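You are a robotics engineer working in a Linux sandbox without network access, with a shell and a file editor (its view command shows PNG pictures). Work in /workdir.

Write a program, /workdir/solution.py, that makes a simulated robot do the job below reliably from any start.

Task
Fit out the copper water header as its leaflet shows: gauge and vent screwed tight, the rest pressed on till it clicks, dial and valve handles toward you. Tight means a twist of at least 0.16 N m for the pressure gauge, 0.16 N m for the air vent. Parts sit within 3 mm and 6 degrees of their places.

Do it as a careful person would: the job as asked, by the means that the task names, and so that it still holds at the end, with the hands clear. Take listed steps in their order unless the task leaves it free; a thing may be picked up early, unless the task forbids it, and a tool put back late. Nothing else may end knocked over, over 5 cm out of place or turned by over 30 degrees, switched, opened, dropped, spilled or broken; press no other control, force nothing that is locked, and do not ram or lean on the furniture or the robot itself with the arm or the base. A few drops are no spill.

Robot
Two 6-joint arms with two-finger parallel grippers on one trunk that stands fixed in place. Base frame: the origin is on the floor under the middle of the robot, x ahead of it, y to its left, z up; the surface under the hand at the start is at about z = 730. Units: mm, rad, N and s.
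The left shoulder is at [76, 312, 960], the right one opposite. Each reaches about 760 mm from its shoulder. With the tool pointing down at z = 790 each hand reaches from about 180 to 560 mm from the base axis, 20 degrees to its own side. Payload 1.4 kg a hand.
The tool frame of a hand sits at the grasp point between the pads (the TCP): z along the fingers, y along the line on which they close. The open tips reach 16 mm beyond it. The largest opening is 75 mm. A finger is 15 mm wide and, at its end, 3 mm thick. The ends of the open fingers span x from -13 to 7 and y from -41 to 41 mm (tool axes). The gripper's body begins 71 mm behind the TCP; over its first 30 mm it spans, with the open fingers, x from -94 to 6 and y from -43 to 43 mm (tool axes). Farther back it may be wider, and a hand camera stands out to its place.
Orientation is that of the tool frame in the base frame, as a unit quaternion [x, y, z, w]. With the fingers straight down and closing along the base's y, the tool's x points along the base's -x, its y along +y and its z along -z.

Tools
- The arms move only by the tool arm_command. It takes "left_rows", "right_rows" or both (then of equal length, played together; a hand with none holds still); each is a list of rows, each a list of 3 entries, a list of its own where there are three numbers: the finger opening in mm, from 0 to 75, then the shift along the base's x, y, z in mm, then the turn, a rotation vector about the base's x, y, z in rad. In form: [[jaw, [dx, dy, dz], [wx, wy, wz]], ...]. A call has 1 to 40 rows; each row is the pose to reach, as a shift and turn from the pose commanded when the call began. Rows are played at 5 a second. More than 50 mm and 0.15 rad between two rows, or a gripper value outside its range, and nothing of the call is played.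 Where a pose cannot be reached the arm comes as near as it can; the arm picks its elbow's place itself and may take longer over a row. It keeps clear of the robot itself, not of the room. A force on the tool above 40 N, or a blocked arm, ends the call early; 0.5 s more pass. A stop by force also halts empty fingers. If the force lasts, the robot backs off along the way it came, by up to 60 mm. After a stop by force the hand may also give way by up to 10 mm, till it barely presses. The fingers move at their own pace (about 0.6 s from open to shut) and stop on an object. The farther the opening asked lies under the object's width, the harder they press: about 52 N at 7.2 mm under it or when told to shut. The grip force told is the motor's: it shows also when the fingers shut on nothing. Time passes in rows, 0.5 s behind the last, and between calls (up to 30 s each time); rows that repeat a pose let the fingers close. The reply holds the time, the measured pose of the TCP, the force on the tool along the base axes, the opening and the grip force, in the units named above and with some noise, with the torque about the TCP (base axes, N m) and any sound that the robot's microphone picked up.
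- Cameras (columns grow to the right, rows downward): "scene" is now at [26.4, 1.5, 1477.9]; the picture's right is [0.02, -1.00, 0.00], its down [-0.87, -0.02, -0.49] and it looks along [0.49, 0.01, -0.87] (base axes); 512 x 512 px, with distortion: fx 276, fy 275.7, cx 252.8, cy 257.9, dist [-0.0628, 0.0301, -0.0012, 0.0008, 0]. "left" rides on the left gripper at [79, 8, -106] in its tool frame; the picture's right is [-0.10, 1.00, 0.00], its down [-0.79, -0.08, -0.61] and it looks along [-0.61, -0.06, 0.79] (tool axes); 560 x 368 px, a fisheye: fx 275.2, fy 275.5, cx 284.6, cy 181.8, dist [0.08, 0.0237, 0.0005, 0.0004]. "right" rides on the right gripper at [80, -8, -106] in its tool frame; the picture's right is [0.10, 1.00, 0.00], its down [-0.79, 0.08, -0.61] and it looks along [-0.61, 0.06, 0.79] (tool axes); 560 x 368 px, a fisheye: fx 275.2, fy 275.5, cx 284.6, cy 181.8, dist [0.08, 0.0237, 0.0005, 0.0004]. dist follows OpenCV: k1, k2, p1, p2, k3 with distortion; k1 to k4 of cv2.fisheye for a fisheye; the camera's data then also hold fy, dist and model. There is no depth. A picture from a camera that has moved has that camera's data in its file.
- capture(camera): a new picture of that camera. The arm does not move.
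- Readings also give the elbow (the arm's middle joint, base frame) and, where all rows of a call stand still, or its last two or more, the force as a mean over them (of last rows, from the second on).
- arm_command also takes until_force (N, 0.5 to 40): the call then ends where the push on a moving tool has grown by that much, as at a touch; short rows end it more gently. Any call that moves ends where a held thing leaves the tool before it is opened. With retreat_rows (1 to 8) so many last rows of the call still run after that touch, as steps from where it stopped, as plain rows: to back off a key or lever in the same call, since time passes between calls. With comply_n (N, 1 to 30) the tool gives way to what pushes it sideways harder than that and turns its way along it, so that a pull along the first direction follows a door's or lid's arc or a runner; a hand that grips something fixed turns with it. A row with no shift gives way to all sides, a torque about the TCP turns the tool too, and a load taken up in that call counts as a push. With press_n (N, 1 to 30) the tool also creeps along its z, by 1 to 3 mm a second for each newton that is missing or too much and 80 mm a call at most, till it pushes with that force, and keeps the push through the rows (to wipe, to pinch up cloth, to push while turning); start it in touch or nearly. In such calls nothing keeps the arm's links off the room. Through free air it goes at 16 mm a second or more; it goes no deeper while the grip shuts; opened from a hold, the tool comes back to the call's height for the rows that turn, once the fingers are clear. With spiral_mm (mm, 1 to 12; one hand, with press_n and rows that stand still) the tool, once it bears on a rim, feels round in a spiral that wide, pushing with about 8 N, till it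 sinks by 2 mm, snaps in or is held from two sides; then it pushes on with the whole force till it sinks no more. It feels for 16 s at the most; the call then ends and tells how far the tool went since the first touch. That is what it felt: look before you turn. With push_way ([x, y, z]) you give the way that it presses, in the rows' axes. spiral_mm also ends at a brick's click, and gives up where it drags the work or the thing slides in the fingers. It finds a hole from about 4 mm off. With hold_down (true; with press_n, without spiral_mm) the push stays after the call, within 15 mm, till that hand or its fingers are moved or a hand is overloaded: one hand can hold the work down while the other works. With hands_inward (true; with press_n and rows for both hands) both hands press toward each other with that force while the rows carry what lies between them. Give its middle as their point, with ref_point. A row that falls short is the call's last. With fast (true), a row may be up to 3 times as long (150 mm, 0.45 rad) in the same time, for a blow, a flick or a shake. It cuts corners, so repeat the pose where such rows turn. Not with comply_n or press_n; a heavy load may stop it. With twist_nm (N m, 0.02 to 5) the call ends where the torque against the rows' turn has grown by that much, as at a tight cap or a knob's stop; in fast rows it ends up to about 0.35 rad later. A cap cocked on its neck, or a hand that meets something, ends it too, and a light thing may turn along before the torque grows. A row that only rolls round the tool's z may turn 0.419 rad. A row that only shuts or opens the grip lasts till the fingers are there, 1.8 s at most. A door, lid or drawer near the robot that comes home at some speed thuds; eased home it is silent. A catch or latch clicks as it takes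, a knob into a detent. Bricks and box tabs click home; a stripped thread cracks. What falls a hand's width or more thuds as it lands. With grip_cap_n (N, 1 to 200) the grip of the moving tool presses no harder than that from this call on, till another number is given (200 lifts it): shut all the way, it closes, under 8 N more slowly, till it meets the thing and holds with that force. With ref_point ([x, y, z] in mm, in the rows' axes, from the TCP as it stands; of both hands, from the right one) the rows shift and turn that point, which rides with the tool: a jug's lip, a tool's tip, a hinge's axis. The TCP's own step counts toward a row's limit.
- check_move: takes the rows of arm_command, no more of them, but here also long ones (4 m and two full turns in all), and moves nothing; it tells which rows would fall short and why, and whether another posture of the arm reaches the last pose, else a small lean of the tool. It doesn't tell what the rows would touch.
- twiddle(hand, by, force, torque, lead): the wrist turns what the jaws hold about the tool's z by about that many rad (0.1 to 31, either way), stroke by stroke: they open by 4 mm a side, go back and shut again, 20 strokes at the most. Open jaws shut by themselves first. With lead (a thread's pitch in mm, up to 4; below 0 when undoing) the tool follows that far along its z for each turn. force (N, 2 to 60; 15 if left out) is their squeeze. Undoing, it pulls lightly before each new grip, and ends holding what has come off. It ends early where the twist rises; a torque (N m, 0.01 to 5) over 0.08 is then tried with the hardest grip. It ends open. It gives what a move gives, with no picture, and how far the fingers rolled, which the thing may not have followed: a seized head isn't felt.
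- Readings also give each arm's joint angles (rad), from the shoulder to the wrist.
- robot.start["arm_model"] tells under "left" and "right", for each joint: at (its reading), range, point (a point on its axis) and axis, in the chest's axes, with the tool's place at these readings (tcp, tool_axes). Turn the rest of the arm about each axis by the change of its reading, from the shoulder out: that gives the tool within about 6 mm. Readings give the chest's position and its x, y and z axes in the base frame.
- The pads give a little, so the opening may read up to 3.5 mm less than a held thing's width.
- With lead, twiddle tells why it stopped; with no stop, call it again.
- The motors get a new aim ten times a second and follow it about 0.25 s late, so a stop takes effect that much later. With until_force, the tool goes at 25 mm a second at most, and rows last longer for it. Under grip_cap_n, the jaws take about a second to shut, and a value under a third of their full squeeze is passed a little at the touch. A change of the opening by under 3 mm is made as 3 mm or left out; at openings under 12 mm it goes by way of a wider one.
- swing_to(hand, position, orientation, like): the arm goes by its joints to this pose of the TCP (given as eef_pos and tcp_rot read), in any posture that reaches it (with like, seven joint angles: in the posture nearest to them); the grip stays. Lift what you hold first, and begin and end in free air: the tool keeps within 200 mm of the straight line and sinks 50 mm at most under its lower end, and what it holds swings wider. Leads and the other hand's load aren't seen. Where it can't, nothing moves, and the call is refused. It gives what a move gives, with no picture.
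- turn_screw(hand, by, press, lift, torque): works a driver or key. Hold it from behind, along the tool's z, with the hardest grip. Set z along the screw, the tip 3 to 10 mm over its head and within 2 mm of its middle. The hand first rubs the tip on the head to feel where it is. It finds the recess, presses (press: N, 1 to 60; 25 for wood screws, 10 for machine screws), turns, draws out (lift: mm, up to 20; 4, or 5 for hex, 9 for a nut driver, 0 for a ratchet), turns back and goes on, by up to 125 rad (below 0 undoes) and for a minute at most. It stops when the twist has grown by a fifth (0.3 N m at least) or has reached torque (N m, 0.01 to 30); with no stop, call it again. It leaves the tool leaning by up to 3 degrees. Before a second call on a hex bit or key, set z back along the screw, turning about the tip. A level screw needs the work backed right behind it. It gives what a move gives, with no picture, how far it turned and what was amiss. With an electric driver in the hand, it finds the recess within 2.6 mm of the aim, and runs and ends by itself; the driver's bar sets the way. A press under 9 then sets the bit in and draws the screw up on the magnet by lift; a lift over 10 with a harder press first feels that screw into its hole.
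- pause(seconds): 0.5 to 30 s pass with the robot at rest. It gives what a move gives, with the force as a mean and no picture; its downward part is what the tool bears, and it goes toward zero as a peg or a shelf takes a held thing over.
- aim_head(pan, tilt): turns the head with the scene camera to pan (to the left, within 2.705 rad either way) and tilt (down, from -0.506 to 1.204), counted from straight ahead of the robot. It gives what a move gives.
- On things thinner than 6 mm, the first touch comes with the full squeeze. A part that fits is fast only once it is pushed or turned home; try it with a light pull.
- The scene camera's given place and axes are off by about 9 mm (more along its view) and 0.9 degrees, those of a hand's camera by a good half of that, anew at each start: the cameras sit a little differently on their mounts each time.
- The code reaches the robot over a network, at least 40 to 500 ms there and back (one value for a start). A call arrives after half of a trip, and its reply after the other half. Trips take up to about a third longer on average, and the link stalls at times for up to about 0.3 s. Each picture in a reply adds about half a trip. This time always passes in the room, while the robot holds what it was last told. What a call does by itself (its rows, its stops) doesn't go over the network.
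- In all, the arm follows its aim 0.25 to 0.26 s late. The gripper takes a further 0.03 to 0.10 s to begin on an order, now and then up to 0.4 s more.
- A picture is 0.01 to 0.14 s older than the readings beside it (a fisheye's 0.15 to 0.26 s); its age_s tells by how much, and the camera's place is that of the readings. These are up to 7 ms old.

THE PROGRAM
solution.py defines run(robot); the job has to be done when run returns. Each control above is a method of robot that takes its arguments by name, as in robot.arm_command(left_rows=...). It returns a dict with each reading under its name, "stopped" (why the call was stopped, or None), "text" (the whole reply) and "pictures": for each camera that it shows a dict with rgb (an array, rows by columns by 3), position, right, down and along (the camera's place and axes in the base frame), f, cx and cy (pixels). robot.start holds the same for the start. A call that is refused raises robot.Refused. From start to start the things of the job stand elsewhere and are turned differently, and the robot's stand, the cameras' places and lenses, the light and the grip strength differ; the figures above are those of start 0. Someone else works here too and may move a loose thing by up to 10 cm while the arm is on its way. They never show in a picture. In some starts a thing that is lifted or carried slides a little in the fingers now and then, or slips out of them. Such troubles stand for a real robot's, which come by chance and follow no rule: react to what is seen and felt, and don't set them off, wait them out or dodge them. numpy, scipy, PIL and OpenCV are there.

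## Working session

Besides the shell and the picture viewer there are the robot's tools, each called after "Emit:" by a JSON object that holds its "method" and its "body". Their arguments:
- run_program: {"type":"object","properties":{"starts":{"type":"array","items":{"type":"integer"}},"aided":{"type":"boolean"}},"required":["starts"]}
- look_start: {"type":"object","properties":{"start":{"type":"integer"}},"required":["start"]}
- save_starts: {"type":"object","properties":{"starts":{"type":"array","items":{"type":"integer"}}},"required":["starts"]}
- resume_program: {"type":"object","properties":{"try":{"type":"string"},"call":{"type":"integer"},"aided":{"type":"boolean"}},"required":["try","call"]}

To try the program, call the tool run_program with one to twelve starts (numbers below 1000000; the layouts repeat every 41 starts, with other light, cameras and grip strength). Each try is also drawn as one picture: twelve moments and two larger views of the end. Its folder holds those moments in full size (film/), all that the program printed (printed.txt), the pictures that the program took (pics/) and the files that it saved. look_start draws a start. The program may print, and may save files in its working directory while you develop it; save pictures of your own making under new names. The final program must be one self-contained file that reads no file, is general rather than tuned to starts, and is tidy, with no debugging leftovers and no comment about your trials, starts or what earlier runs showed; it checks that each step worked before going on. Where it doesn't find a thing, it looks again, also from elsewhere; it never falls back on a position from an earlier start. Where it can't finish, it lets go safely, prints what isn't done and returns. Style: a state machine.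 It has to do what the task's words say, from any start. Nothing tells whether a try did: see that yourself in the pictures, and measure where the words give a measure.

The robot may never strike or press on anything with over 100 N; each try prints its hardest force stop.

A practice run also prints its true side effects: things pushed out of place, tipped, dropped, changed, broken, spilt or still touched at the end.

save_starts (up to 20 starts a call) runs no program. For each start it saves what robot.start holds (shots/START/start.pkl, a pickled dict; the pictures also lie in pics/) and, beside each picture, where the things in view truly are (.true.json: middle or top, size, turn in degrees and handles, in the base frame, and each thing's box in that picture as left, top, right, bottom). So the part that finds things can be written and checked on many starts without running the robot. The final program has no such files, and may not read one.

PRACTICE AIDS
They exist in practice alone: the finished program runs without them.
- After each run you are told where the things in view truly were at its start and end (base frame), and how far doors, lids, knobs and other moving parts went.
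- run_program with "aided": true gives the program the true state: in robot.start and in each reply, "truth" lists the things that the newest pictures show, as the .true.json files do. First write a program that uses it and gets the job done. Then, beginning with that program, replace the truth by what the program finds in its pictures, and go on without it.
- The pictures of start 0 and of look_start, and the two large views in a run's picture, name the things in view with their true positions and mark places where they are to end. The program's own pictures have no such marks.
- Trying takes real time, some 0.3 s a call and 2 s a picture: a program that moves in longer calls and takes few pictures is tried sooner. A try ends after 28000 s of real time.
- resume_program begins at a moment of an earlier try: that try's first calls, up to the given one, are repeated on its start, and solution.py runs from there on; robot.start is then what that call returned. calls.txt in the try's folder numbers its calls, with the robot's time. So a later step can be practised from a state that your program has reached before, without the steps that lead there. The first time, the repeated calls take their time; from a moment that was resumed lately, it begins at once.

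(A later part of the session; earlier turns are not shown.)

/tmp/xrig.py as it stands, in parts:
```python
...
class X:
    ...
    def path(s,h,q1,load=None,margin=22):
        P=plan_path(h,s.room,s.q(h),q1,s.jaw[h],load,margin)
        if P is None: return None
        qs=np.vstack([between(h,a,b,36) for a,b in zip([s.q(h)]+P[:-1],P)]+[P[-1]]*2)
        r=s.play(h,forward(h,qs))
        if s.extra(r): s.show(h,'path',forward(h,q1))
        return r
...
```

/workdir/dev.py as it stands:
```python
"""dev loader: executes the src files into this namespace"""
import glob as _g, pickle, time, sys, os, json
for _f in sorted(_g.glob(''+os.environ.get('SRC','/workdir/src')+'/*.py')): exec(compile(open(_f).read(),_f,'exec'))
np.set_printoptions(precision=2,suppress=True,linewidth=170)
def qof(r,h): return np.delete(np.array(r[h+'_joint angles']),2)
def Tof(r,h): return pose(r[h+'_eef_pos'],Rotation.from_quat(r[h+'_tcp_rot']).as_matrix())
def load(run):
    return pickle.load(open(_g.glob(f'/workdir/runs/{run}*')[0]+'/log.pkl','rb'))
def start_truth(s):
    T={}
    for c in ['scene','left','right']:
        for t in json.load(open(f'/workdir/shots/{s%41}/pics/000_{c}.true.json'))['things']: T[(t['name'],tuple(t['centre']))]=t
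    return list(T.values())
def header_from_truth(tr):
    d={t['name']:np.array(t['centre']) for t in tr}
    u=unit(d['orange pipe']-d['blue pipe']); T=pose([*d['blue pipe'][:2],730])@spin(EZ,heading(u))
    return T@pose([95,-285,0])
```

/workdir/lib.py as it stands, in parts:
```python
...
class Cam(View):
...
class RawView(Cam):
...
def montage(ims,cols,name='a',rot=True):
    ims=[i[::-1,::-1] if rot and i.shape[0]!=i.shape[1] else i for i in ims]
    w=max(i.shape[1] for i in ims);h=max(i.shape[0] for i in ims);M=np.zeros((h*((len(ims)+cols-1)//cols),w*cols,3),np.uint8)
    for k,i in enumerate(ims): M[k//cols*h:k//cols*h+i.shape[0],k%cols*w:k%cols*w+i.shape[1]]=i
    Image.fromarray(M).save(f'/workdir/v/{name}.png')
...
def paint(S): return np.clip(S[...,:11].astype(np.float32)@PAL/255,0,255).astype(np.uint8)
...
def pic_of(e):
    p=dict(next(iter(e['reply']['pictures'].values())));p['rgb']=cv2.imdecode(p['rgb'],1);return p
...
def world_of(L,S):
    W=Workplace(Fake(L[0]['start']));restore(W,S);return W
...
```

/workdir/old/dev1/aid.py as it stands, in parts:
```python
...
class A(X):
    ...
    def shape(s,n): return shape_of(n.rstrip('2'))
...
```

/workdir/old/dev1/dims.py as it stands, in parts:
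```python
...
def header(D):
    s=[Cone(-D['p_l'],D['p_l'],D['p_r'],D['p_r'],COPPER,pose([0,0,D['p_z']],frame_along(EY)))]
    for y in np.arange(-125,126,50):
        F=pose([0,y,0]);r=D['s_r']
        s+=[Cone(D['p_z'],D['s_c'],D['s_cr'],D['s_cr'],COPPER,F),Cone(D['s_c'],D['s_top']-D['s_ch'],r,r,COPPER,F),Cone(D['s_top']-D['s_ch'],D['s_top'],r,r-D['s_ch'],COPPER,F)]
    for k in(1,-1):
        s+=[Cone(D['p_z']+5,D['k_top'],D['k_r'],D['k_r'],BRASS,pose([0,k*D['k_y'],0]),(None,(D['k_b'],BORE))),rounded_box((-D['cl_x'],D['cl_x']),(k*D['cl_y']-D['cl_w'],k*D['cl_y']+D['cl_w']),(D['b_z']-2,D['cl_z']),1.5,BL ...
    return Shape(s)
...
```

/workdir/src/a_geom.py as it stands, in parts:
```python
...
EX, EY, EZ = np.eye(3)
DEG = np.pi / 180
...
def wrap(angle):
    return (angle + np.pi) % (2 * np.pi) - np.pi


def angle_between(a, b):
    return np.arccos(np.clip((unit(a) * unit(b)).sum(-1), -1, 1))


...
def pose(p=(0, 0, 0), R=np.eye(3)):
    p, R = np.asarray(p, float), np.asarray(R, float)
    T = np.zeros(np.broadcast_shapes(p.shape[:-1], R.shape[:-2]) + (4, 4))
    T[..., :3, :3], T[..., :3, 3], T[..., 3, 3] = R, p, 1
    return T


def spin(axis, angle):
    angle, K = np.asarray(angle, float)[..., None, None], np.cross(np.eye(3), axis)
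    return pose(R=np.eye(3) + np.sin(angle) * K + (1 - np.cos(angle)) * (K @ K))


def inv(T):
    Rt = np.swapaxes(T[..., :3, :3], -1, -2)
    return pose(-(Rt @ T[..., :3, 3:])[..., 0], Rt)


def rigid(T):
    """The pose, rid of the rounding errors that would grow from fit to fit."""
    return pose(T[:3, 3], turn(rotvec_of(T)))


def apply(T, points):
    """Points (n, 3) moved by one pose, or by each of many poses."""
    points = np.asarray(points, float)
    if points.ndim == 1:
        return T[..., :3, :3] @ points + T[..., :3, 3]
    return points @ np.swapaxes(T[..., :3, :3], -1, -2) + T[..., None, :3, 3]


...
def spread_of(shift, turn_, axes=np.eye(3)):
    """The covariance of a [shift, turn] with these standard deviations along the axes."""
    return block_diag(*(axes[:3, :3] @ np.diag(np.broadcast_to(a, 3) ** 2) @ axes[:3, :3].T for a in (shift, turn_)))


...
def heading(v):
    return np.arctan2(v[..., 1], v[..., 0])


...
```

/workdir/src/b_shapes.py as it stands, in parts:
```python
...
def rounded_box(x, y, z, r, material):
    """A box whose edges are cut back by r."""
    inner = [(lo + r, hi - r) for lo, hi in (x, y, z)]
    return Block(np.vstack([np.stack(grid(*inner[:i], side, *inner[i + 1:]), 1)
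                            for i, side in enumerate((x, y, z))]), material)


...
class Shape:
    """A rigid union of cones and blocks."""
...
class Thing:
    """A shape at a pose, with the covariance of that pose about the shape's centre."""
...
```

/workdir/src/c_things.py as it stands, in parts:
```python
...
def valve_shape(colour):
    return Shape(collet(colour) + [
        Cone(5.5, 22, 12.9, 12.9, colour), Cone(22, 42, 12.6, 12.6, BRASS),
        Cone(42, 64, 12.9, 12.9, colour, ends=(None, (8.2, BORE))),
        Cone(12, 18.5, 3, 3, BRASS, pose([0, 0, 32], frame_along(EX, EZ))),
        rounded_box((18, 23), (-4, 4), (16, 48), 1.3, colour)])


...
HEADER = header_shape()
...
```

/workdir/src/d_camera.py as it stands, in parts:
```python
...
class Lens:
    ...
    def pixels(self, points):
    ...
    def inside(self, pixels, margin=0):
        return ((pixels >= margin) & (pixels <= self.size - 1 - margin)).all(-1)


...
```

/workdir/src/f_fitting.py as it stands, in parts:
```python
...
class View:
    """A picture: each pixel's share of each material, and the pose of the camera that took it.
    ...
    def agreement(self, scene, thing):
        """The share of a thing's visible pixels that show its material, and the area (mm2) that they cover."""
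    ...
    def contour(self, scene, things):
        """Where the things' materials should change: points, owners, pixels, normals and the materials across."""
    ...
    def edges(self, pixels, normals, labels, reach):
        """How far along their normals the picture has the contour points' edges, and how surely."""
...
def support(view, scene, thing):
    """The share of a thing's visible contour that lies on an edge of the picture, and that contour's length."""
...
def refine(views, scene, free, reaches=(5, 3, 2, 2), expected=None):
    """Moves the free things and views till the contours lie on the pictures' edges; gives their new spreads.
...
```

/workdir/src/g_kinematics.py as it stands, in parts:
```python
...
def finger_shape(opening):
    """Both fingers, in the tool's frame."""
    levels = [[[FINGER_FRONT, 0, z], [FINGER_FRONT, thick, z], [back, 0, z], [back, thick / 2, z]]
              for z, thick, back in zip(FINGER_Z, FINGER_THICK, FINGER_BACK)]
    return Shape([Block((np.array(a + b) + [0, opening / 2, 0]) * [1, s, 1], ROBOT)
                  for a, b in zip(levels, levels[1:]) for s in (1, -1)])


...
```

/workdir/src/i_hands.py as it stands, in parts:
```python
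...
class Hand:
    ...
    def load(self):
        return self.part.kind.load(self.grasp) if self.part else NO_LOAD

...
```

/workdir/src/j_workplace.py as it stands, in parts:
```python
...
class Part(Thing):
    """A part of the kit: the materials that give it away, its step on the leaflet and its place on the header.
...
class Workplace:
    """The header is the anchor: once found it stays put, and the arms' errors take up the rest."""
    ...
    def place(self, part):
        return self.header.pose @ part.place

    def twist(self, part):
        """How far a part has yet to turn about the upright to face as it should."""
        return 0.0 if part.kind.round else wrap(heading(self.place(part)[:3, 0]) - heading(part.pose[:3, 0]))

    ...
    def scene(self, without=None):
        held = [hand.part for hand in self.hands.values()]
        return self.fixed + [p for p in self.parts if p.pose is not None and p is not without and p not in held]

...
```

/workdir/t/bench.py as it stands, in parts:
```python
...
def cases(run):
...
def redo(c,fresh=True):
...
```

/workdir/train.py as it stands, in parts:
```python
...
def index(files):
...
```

```bash
cd /workdir && cat > t/bv.py <<'E'
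"""bv.py RUN cols zoom half n... : redone looks, cropped round the part: raw + painted with overlay"""
from bench import *
Workplace.find=lambda *a,**k:False
_lose=Part.lose;Part.lose=lambda p:None
cols,sc,half=int(sys.argv[2]),int(sys.argv[3]),int(sys.argv[4]);ns=list(map(int,sys.argv[5:]));ims=[]
for c in cases(sys.argv[1]):
    if c['n'] not in ns: continue
    W,hand,part,v=redo(c);rgb=W.robot.p['rgb'];scene=W.scene()+[part]*bool(hand.part);m=np.clip(v.pixels(part.centre).astype(int),half,v.lens.size-half)
    _,_,px,nr,lb=v.contour(scene,[part]);off,su=v.edges(px,nr,lb,2)
    print(c['n'],part.name,'agree',np.round(v.agreement(scene,part),2),'support',np.round(support(v,scene,part),2))
    for im in (rgb,paint(v.shares)):
        im=cv2.resize(im,None,fx=sc,fy=sc,interpolation=cv2.INTER_CUBIC);q=np.rint((px+.5)*sc-.5).astype(int)
        for (x,y),s in zip(q,su): im[y:y+2,x:x+2]=(0,255,0) if s>.25 else (255,0,255)
        im=np.ascontiguousarray(im[(m[1]-half)*sc:(m[1]+half)*sc,(m[0]-half)*sc:(m[0]+half)*sc][::-1,::-1]);cv2.putText(im,str(c['n']),(5,20),0,.7,(0,255,255),2);ims.append(im)
montage(ims,cols,'a',False)
E
./py t/bv.py 038_start0 4 3 70 819 843 847 855 498 649 901 903
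```

```text
498 white valve agree [  0.06 144.94] support [ 0.05 41.  ]
649 white valve agree [  0.59 800.61] support [  0.59 183.  ]
819 red valve agree [   0.84 1564.29] support [  0.6 254. ]
843 red valve agree [   0.88 1531.33] support [  0.77 273.  ]
847 red valve agree [   0.87 1432.64] support [  0.71 280.  ]
855 red valve agree [   0.86 1636.29] support [  0.68 280.  ]
901 white pipe agree [  0.7  399.01] support [ 0.32 68.  ]
903 white pipe agree [  0.46 198.4 ] support [ 0.2 54. ]
```

View /workdir/v/a.png

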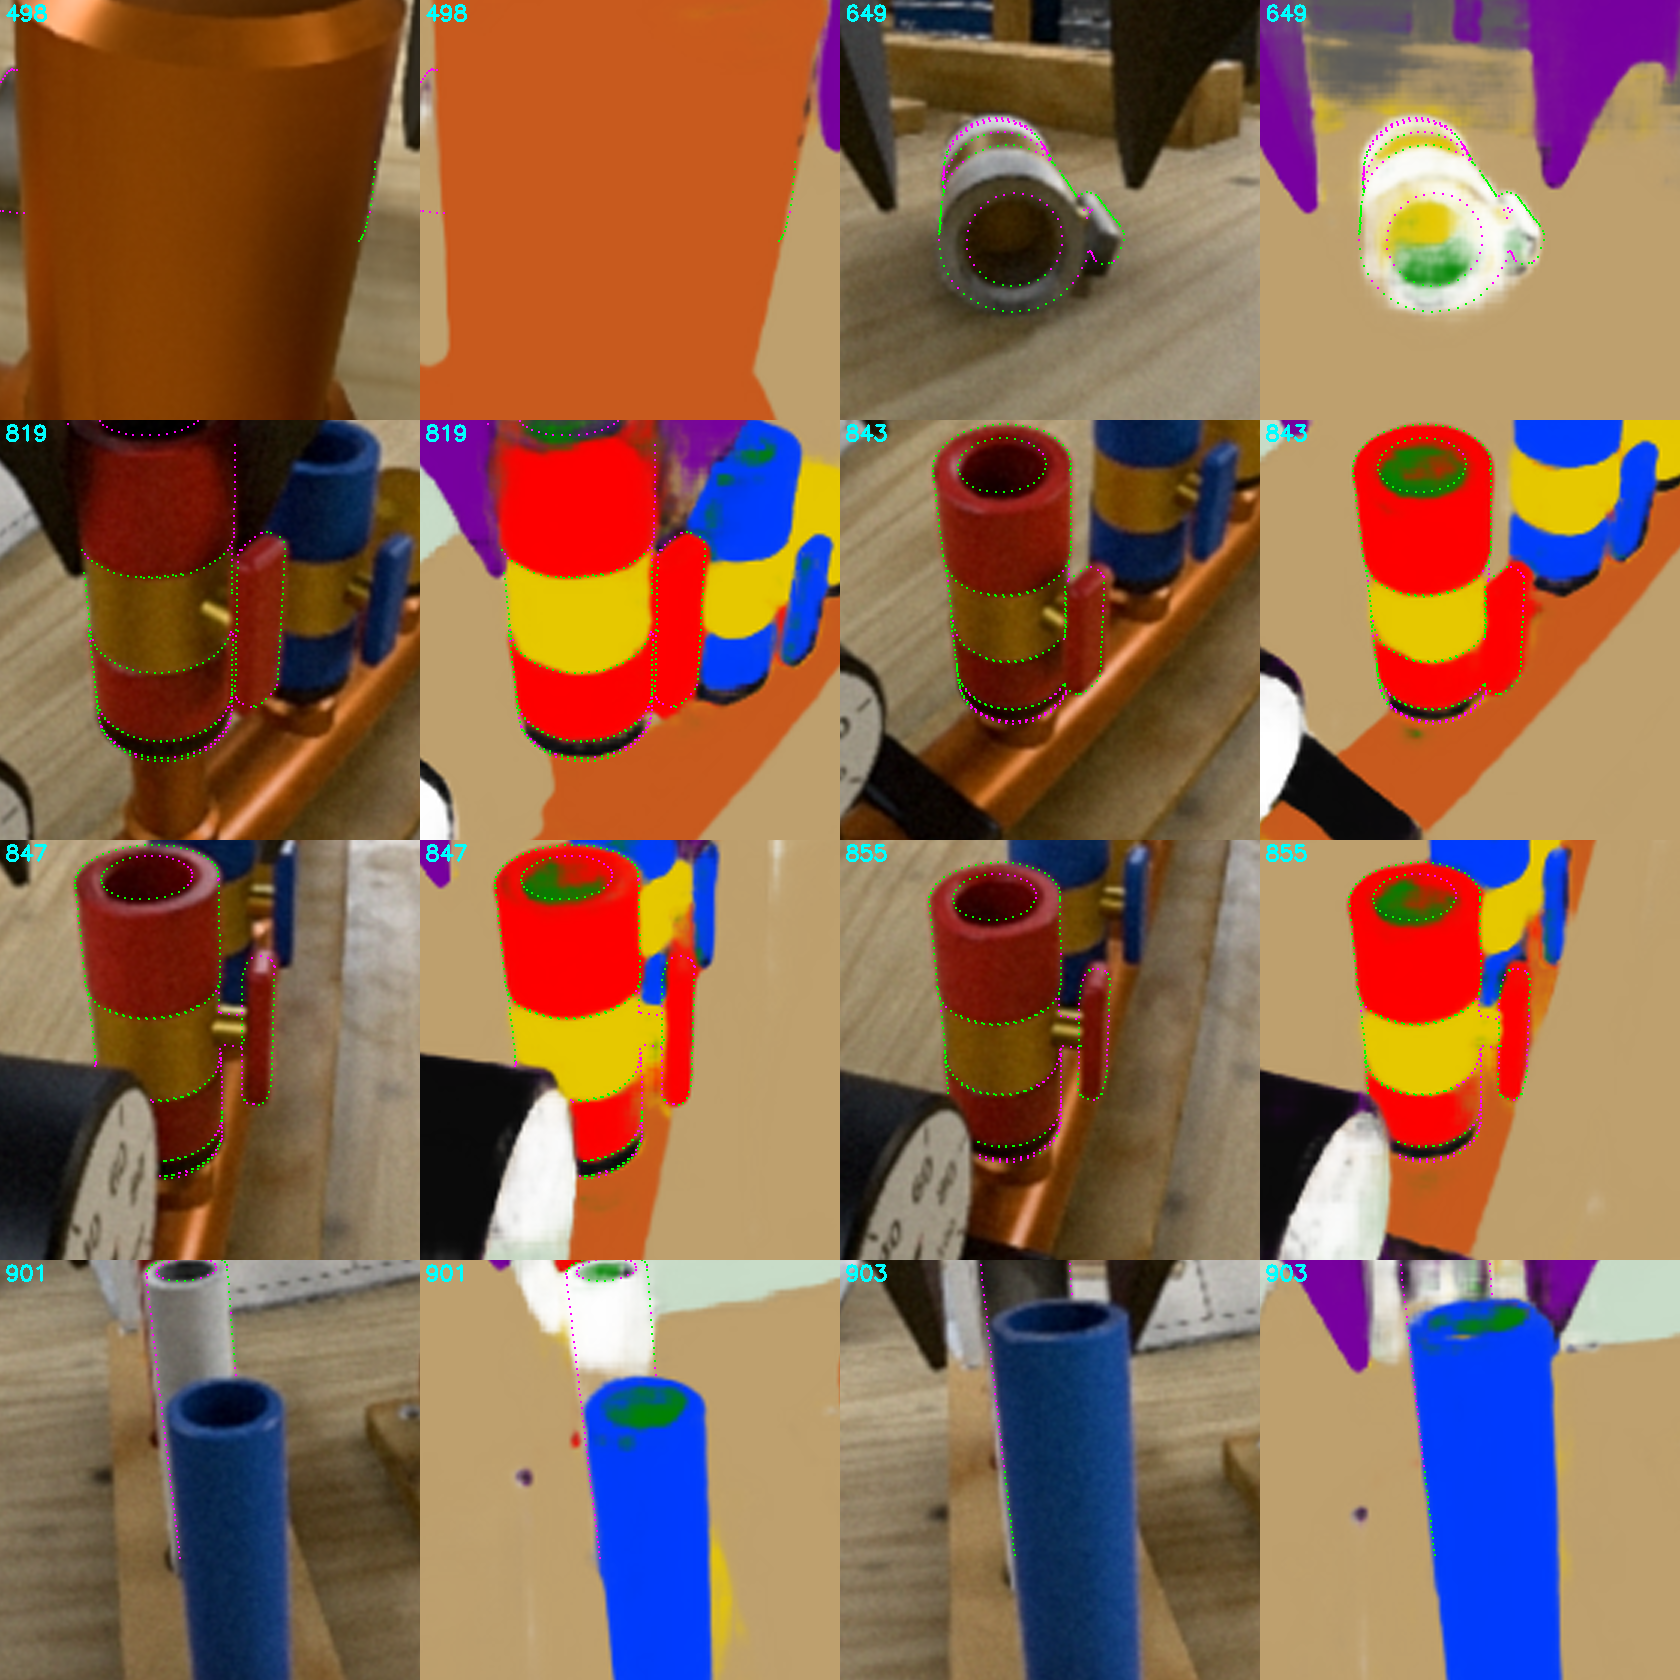

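```bash
cd /workdir && cat > t/yaw.py <<'E'
from bench import *
out=[];rng=np.random.default_rng(0)
for run in sys.argv[1:]:
  for c in list(cases(run))[::2]:
    if c['old']['sure']<.6: continue
    W=world_of(c['L'],c['old']['world']);truth=c['cap']['reply'].get('truth') or [];hand=W.hands[c['side']];eye=c['old']['view'][:3,3];D=c['H']@inv(W.header.pose)
    vs=[p for p in W.parts if p.kind.name=='valve' and p.fitted and np.linalg.norm(p.centre-eye)<380 and any(t['name']==p.name and t['tilt']<3 for t in truth)]
    if not vs: continue
    v=View(pic_of(c['cap']),rigid(c['old']['view']),spread_of(1.5,.5*DEG),hand.fingers.pose[:3,3]);v.riders=[Thing(finger_shape(round(hand.width,1)),hand.fingers.pose)]
    if hand.part: v.riders.append(Thing(hand.part.shape,hand.fingers.pose@inv(hand.grasp)))
    ys={}
    for p in vs:
        t=[t for t in truth if t['name']==p.name][0];ys[p]=wrap(t['yaw']*DEG-heading((D@W.place(p))[:3,1]));p.pose=W.place(p)@spin(EZ,ys[p]+rng.choice([-4,4])*DEG);p.spread=spread_of(.7,[DEG,DEG,8*DEG])
    S=refine([v],W.scene(),[v]+vs,(4,3,2,2))
    for p,s in zip(vs,S[1:]):
        if not v.lens.inside(v.pixels(p.centre),20): continue
        e=apply(inv(p.pose),v.eye)-[0,0,32];out.append([heading(e)/DEG,angle_between(e,EZ)/DEG,np.linalg.norm(e),(-W.twist(p)-ys[p])/DEG,s[5,5]**.5/DEG,W.parts.index(p)])
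pickle.dump(np.array(out),open('yaw.pkl','wb'))
E
time ./py t/yaw.py 038_start0 035_start21 035_start3 035_start29; cat > t/yaw2.py <<'E'
from lib import *
O=pickle.load(open('yaw.pkl','rb'));print(len(O))
def show(name,k):
    if k.sum(): print(name,k.sum(),'mean %.1f sd %.1f max %.1f post %.1f'%(O[k,3].mean(),O[k,3].std(),np.abs(O[k,3]).max(),np.median(O[k,4])))
for lo,hi in((0,200),(200,400)):
  for a in range(-100,100,25): show('d%d az%d'%(lo,a),(O[:,2]>lo)&(O[:,2]<hi)&(O[:,0]>a)&(O[:,0]<a+25))
for a in range(0,90,15): show('front zen%d'%a,(abs(O[:,0])<45)&(O[:,1]>a)&(O[:,1]<a+15))
for a,b in((0,.5),(.5,.7),(.7,1),(1,1.5),(1.5,2.5),(2.5,9)): show('post %.1f'%a,(O[:,4]>a)&(O[:,4]<b))
for i in range(4,8): show('valve %d'%i,(O[:,4]<1)&(O[:,5]==i))
E
./py t/yaw2.py
```

```text
324
d0 az-100 1 mean 1.7 sd 0.0 max 1.7 post 2.8
d0 az-75 9 mean 1.4 sd 1.6 max 4.7 post 2.0
d0 az-50 13 mean 0.8 sd 2.7 max 4.3 post 1.1
d0 az-25 8 mean -1.5 sd 2.9 max 4.0 post 1.0
d0 az0 2 mean 3.1 sd 0.4 max 3.4 post 0.9
d0 az25 6 mean 1.8 sd 1.7 max 3.7 post 1.3
d0 az50 4 mean 0.9 sd 3.9 max 6.5 post 1.8
d200 az-100 30 mean 1.1 sd 3.6 max 6.3 post 5.9
d200 az-75 97 mean -0.4 sd 3.2 max 7.5 post 3.5
d200 az-50 41 mean 0.0 sd 3.1 max 5.6 post 2.0
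d200 az-25 17 mean -0.0 sd 2.7 max 4.8 post 1.9
d200 az0 15 mean -0.6 sd 3.8 max 9.3 post 1.4
d200 az25 25 mean 1.1 sd 3.5 max 6.8 post 1.7
d200 az50 29 mean 0.9 sd 3.1 max 6.0 post 2.5
d200 az75 13 mean 0.7 sd 2.9 max 4.8 post 4.5
front zen15 3 mean 1.2 sd 1.6 max 2.6 post 1.9
front zen30 54 mean 0.8 sd 3.0 max 6.8 post 1.5
front zen45 21 mean -0.1 sd 2.9 max 4.3 post 1.1
front zen60 9 mean -0.7 sd 2.1 max 3.2 post 1.6
front zen75 20 mean -0.2 sd 4.0 max 9.3 post 4.3
post 0.5 2 mean 3.0 sd 0.3 max 3.3 post 0.7
post 0.7 11 mean 0.8 sd 2.7 max 3.8 post 0.9
post 1.0 49 mean 0.1 sd 3.0 max 4.6 post 1.3
post 1.5 92 mean 0.6 sd 2.7 max 5.6 post 2.0
post 2.5 170 mean 0.2 sd 3.6 max 9.3 post 4.5
valve 4 4 mean 2.8 sd 0.6 max 3.7 post 0.8
valve 5 5 mean 0.5 sd 3.2 max 3.8 post 0.9
valve 6 2 mean 0.7 sd 2.6 max 3.3 post 0.7
valve 7 2 mean 0.0 sd 2.2 max 2.3 post 0.9
real	1m30.735s
user	1m28.281s
sys	0m2.100s
```

```bash
cd /workdir && cat > t/yaw3.py <<'E'
from bench import *
ims=[]
for run in sys.argv[1:]:
  for c in list(cases(run)):
    if c['old']['sure']<.6: continue
    W=world_of(c['L'],c['old']['world']);truth=c['cap']['reply'].get('truth') or [];hand=W.hands[c['side']];eye=c['old']['view'][:3,3];D=c['H']@inv(W.header.pose)
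    vs=[p for p in W.parts if p.kind.name=='valve' and p.fitted and np.linalg.norm(p.centre-eye)<220 and abs(heading(apply(inv(p.pose),eye)))<.9 and any(t['name']==p.name and t['tilt']<3 for t in truth)]
    if not vs: continue
    v=View(pic_of(c['cap']),rigid(c['old']['view']),spread_of(1.5,.5*DEG),hand.fingers.pose[:3,3]);v.riders=[Thing(finger_shape(round(hand.width,1)),hand.fingers.pose)]
    if hand.part: v.riders.append(Thing(hand.part.shape,hand.fingers.pose@inv(hand.grasp)))
    p=vs[0];t=[t for t in truth if t['name']==p.name][0];y=wrap(t['yaw']*DEG-heading((D@W.place(p))[:3,1]));r=[]
    if not v.lens.inside(v.pixels(p.centre),50): continue
    for d in(-4,0,4):
        p.pose=W.place(p)@spin(EZ,y+d*DEG);p.spread=spread_of(.7,[DEG,DEG,8*DEG]);refine([v],W.scene(),[v,p],(4,3,2,2));r.append((-W.twist(p)-y)/DEG)
    e=apply(inv(p.pose),v.eye)-[0,0,32];print(c['n'],p.name,'true %.1f'%(y/DEG),'az %.0f zen %.0f d %.0f'%(heading(e)/DEG,angle_between(e,EZ)/DEG,np.linalg.norm(e)),np.round(r,1))
    if len(ims)<16 and c['n']%2:
      p.pose=p.pose@spin(EZ,-r[-1]*DEG);half,sc=50,4;m=v.pixels(p.centre).astype(int);_,_,px,nr,lb=v.contour(W.scene(),[p]);off,su=v.edges(px,nr,lb,2)
      for im in (pic_of(c['cap'])['rgb'],paint(v.shares)):
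        im=cv2.resize(im,None,fx=sc,fy=sc,interpolation=cv2.INTER_CUBIC);q=np.rint((px+.5)*sc-.5).astype(int)
        for (x,y),s in zip(q,su): im[y:y+2,x:x+2]=(0,255,0) if s>.25 else (255,0,255)
        im=np.ascontiguousarray(im[(m[1]-half)*sc:(m[1]+half)*sc,(m[0]-half)*sc:(m[0]+half)*sc][::-1,::-1]);cv2.putText(im,str(c['n']),(5,20),0,.7,(0,255,255),2);ims.append(im)
montage(ims,4,'a',False)
E
./py t/yaw3.py 038_start0
```

```text
726 white valve true -1.0 az -17 zen 91 d 228 [-3.9 -2.7  4.5]
806 white valve true -1.0 az -25 zen 48 d 206 [-2.4  1.1  1.9]Traceback (most recent call last):
  File "/workdir/t/yaw3.py", line 22, in <module>
    montage(ims,4,'a',False)
    ~~~~~~~^^^^^^^^^^^^^^^^^
  File "/workdir/lib.py", line 63, in montage
    w=max(i.shape[1] for i in ims);h=max(i.shape[0] for i in ims);M=np.zeros((h*((len(ims)+cols-1)//cols),w*cols,3),np.uint8)
ValueError: max() iterable argument is empty
```

```bash
cd /workdir && sed -i "s/ and c\['n'\]%2:/ and c['n']%3==2:/" t/yaw3.py && ./py t/yaw3.py 038_start0 035_start21 035_start3 035_start10
```

```text
726 white valve true -1.0 az -17 zen 91 d 228 [-3.9 -2.7  4.5]
806 white valve true -1.0 az -25 zen 48 d 206 [-2.4  1.1  1.9]
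643 white valve true 3.0 az -42 zen 48 d 198 [-2.8 -2.2  0.6]
649 white valve true 3.0 az -40 zen 53 d 185 [-2.9 -2.5 -1.5]
653 white valve true 3.0 az -40 zen 55 d 178 [-2.9 -2.5 -1.3]
660 white valve true 3.0 az -42 zen 59 d 170 [-3.  -2.7  0.6]
664 white valve true 3.0 az -43 zen 49 d 200 [2.7 3.3 4.1]
576 orange valve true -2.0 az -5 zen 57 d 175 [-4.  -3.7  3.5]
591 orange valve true -2.0 az -34 zen 97 d 184 [2.2 2.6 3.8]
660 orange valve true -2.0 az 26 zen 35 d 130 [-3.4  2.6  2.7]
762 orange valve true -2.0 az -10 zen 82 d 198 [-3.1 -2.  -0.9]
769 white valve true 1.0 az -20 zen 99 d 229 [-2.8  0.8  5.1]
776 blue valve true -2.0 az -21 zen 42 d 181 [-2.  -1.8  2.5]
782 blue valve true -2.0 az -23 zen 46 d 163 [-1.9  2.3  2.5]
787 blue valve true -2.0 az -11 zen 39 d 195 [-2.5 -2.2 -1.9]
1094 orange valve true -2.0 az 46 zen 28 d 211 [-1.   1.2  2.3]
1149 blue valve true -2.0 az -40 zen 47 d 183 [-2.4  2.3  3.1]
1161 blue valve true -2.0 az -40 zen 46 d 185 [-3.7  2.   2.6]
561 orange valve true -1.0 az -3 zen 49 d 209 [1.6 2.3 2.8]
572 orange valve true -1.0 az -3 zen 44 d 218 [1.5 2.2 2.8]
706 orange valve true -1.0 az 42 zen 96 d 123 [-3.6 -3.   2.9]
709 orange valve true -1.0 az 39 zen 109 d 118 [-4.5 -3.1  3. ]
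714 orange valve true -1.0 az 43 zen 103 d 111 [-4.3 -4.  -3.7]
833 orange valve true -2.0 az -38 zen 34 d 205 [-4.8 -3.2 -2.4]
846 orange valve true -1.0 az -39 zen 37 d 193 [-4.1 -2.4 -1.5]
855 white valve true 2.0 az -41 zen 56 d 218 [1.  1.8 3.5]
```

View /workdir/v/a.png

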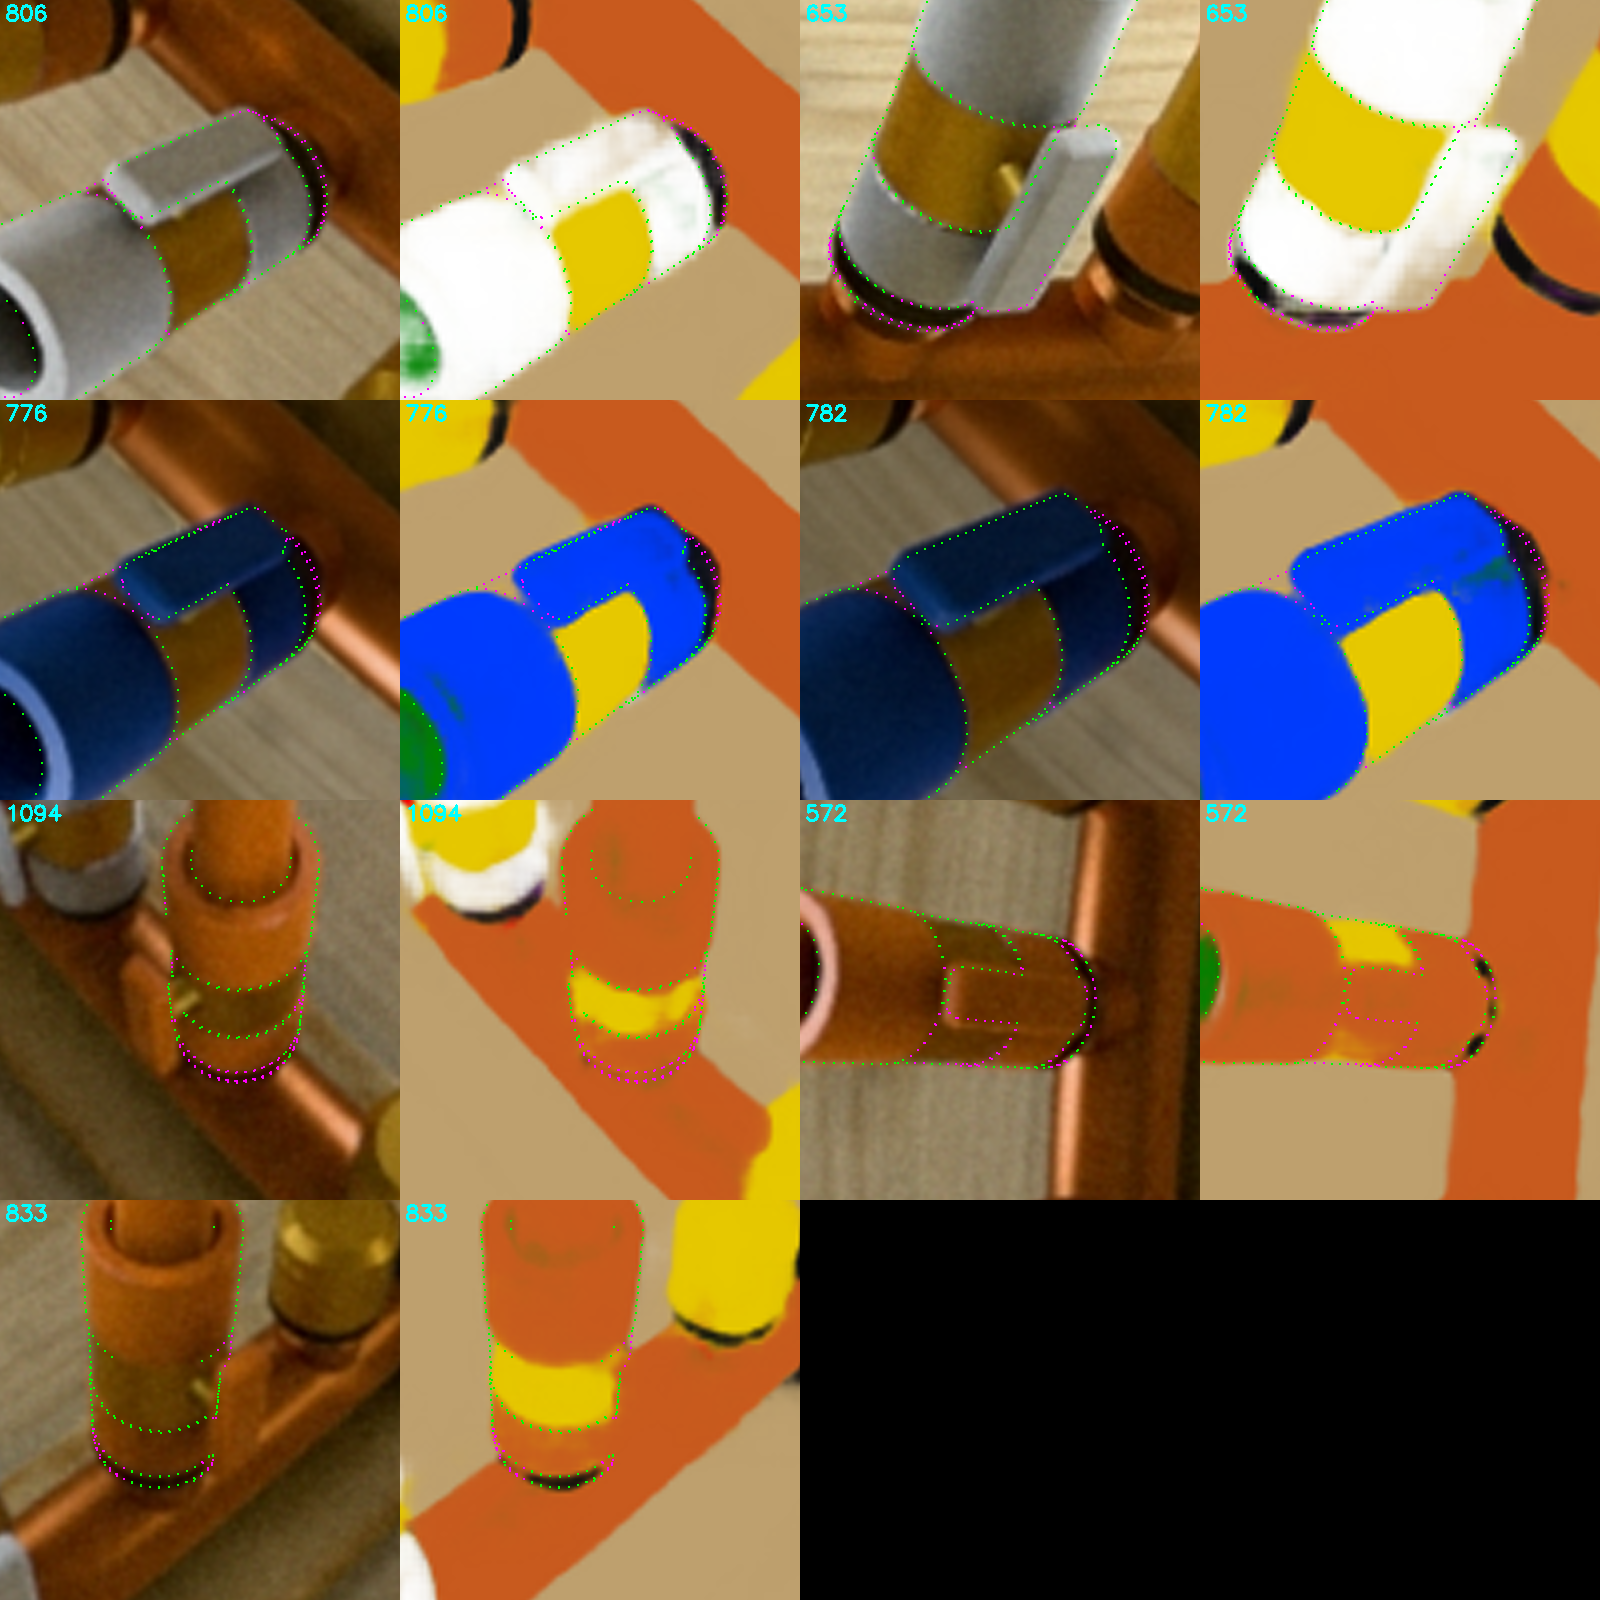

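```bash
cd /workdir && cat > t/hd.py <<'E'
from bench import *
from scipy.optimize import least_squares
def vshape(colour,x0,x1,w,z0,z1,r,rs=3):
    s=valve_shape(colour).solids[:-1];return Shape(s+[rounded_box((x0,x1),(-w,w),(z0,z1),r,colour)])
if not os.path.exists('hd.pkl'):
  out=[]
  for run in ('038_start0','035_start21','035_start3','035_start10'):
    for c in cases(run):
        if c['old']['sure']<.65 or c['caller'] not in('follow','let_go'): continue
        W=world_of(c['L'],c['old']['world']);p=W.parts[c['cur']];hand=W.hands[c['side']]
        if p.kind.name!='valve' or p.pose is None or 'orange' in p.name or c['n']%2: continue
        v=View(pic_of(c['cap']),rigid(c['old']['view']));v.riders=[Thing(finger_shape(round(hand.width,1)),hand.fingers.pose)];v._bar=v._depth=None
        out.append((v,[Thing(t.shape,t.pose) for t in W.scene(p)[1:3]],p.keys[0],rigid(p.pose),pic_of(c['cap'])))
  pickle.dump([(o[0].lens.__dict__,o[0].shares,o[0].pose,o[0].riders[0].pose,round(2*o[0].riders[0].shape.centres[0,1]),o[1][0].pose,o[2],o[3],o[4]) for o in out],open('hd.pkl','wb'))
D=pickle.load(open('hd.pkl','rb'))[:40];print(len(D))
def score(P,raw):
    tot=n=0
    for ld,sh,T,fp,w,H,col,Tp,pic in D:
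        v=RawView(pic,T) if raw else Cam(pic,T);v.shares=sh;t=Thing(vshape(col,*P),Tp,spread_of(1,3*DEG));scene=[Thing(HEADER,H),t]
        refine([v],scene,[t],(2,2));pts,_,px,nr,lb=v.contour(scene,[t]);off,su=v.edges(px,nr,lb,2);k=(apply(inv(t.pose),pts)[:,0]>16.5)&(lb[:,1]==lb[:,2])&(lb[:,3]==lb[:,4]);tot+=(su*np.exp(-off**2/.5))[k].sum();n+=su[k].sum()
    return tot/n
for raw in (True,False):
  P=np.array([18,23,5,16,48,1.3]);best=score(P,raw);print('old',score([18,23,4,16,48,1.3],raw),best)
  for st in (.5,.25):
    for i in (2,0,1,3,4,5):
        for d in(st,-st):
            moved=False
            while True:
                Q=P.copy();Q[i]+=d;s=score(Q,raw) if Q[5]>.1 else 0
                if s<=best: break
                best,P,moved=s,Q,True
            if moved: break
    print(raw,P,best,flush=True)
E
time ./py t/hd.py; grep -o '"name": "red valve"[^}]*' shots/0/pics/000_scene.true.json | head -1; tail -n 1 train3.txt
```

```text
26
old 0.6084420182555329 0.7594684818987818
True [18.  23.   5.  16.  48.   1.3] 0.7594684818987818
True [18.25 23.    5.   16.   48.    1.3 ] 0.763242902801191
old 0.6028754328160705 0.7090556445714097
False [18.5 23.   5.  16.  48.   1.3] 0.7176138504564761
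False [18.25 23.    5.   16.   47.75  1.3 ] 0.7262646476657063
"name": "red valve", "centre": [587.0, 54.0, 741.0], "size": [26.0, 36.0, 64.0], "yaw": -91.0, "tilt": 90, "foot_top_z": [723.0, 760.0], "box": [232, 212, 244, 232]
25921 0.85 0.3518
real	1m7.479s
user	1m5.397s
sys	0m1.089s
```

```bash
cd /workdir && sed -i 's/rounded_box((18, 23), (-4, 4)/rounded_box((18, 23), (-5, 5)/' src/b_shapes.py src/c_things.py && ./py t/yaw.py 038_start0 035_start21 035_start3 035_start29 && sed -i 's/(O\[:,4\]<1)&/(O[:,4]<1.6)\&/' t/yaw2.py && ./py t/yaw2.py
```

```text
323
d0 az-100 1 mean 2.9 sd 0.0 max 2.9 post 2.1
d0 az-75 9 mean 0.8 sd 1.5 max 3.0 post 2.1
d0 az-50 16 mean -0.4 sd 0.7 max 1.7 post 1.0
d0 az-25 5 mean -0.5 sd 0.2 max 0.8 post 0.7
d0 az0 2 mean 0.8 sd 0.1 max 0.9 post 0.8
d0 az25 4 mean -0.2 sd 0.5 max 0.9 post 0.9
d0 az50 6 mean 0.2 sd 3.3 max 6.6 post 1.7
d200 az-100 32 mean 1.5 sd 3.7 max 6.4 post 5.8
d200 az-75 94 mean -0.6 sd 3.4 max 9.1 post 3.8
d200 az-50 41 mean -0.4 sd 2.2 max 5.6 post 1.6
d200 az-25 19 mean -0.6 sd 1.4 max 3.6 post 1.2
d200 az0 11 mean -0.8 sd 3.0 max 9.4 post 1.4
d200 az25 29 mean 1.0 sd 1.8 max 6.5 post 1.3
d200 az50 27 mean 1.5 sd 2.7 max 7.4 post 2.4
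d200 az75 13 mean 1.1 sd 2.6 max 4.9 post 3.9
front zen15 3 mean 0.3 sd 1.2 max 1.9 post 1.0
front zen30 49 mean 0.2 sd 1.3 max 6.5 post 1.2
front zen45 22 mean -0.2 sd 0.9 max 1.7 post 1.0
front zen60 7 mean -1.0 sd 0.9 max 2.6 post 1.3
front zen75 20 mean -0.7 sd 3.3 max 9.4 post 3.9
post 0.5 5 mean -0.1 sd 0.3 max 0.5 post 0.6
post 0.7 22 mean -0.2 sd 0.7 max 1.3 post 0.9
post 1.0 67 mean 0.2 sd 1.2 max 4.2 post 1.2
post 1.5 69 mean 0.4 sd 1.6 max 3.8 post 2.0
post 2.5 160 mean 0.2 sd 3.9 max 9.4 post 4.8
valve 4 32 mean -0.0 sd 1.1 max 2.6 post 1.1
valve 5 34 mean -0.1 sd 0.9 max 2.0 post 1.1
valve 6 19 mean -0.0 sd 0.8 max 2.1 post 1.1
valve 7 15 mean 0.7 sd 1.5 max 4.2 post 1.3
```

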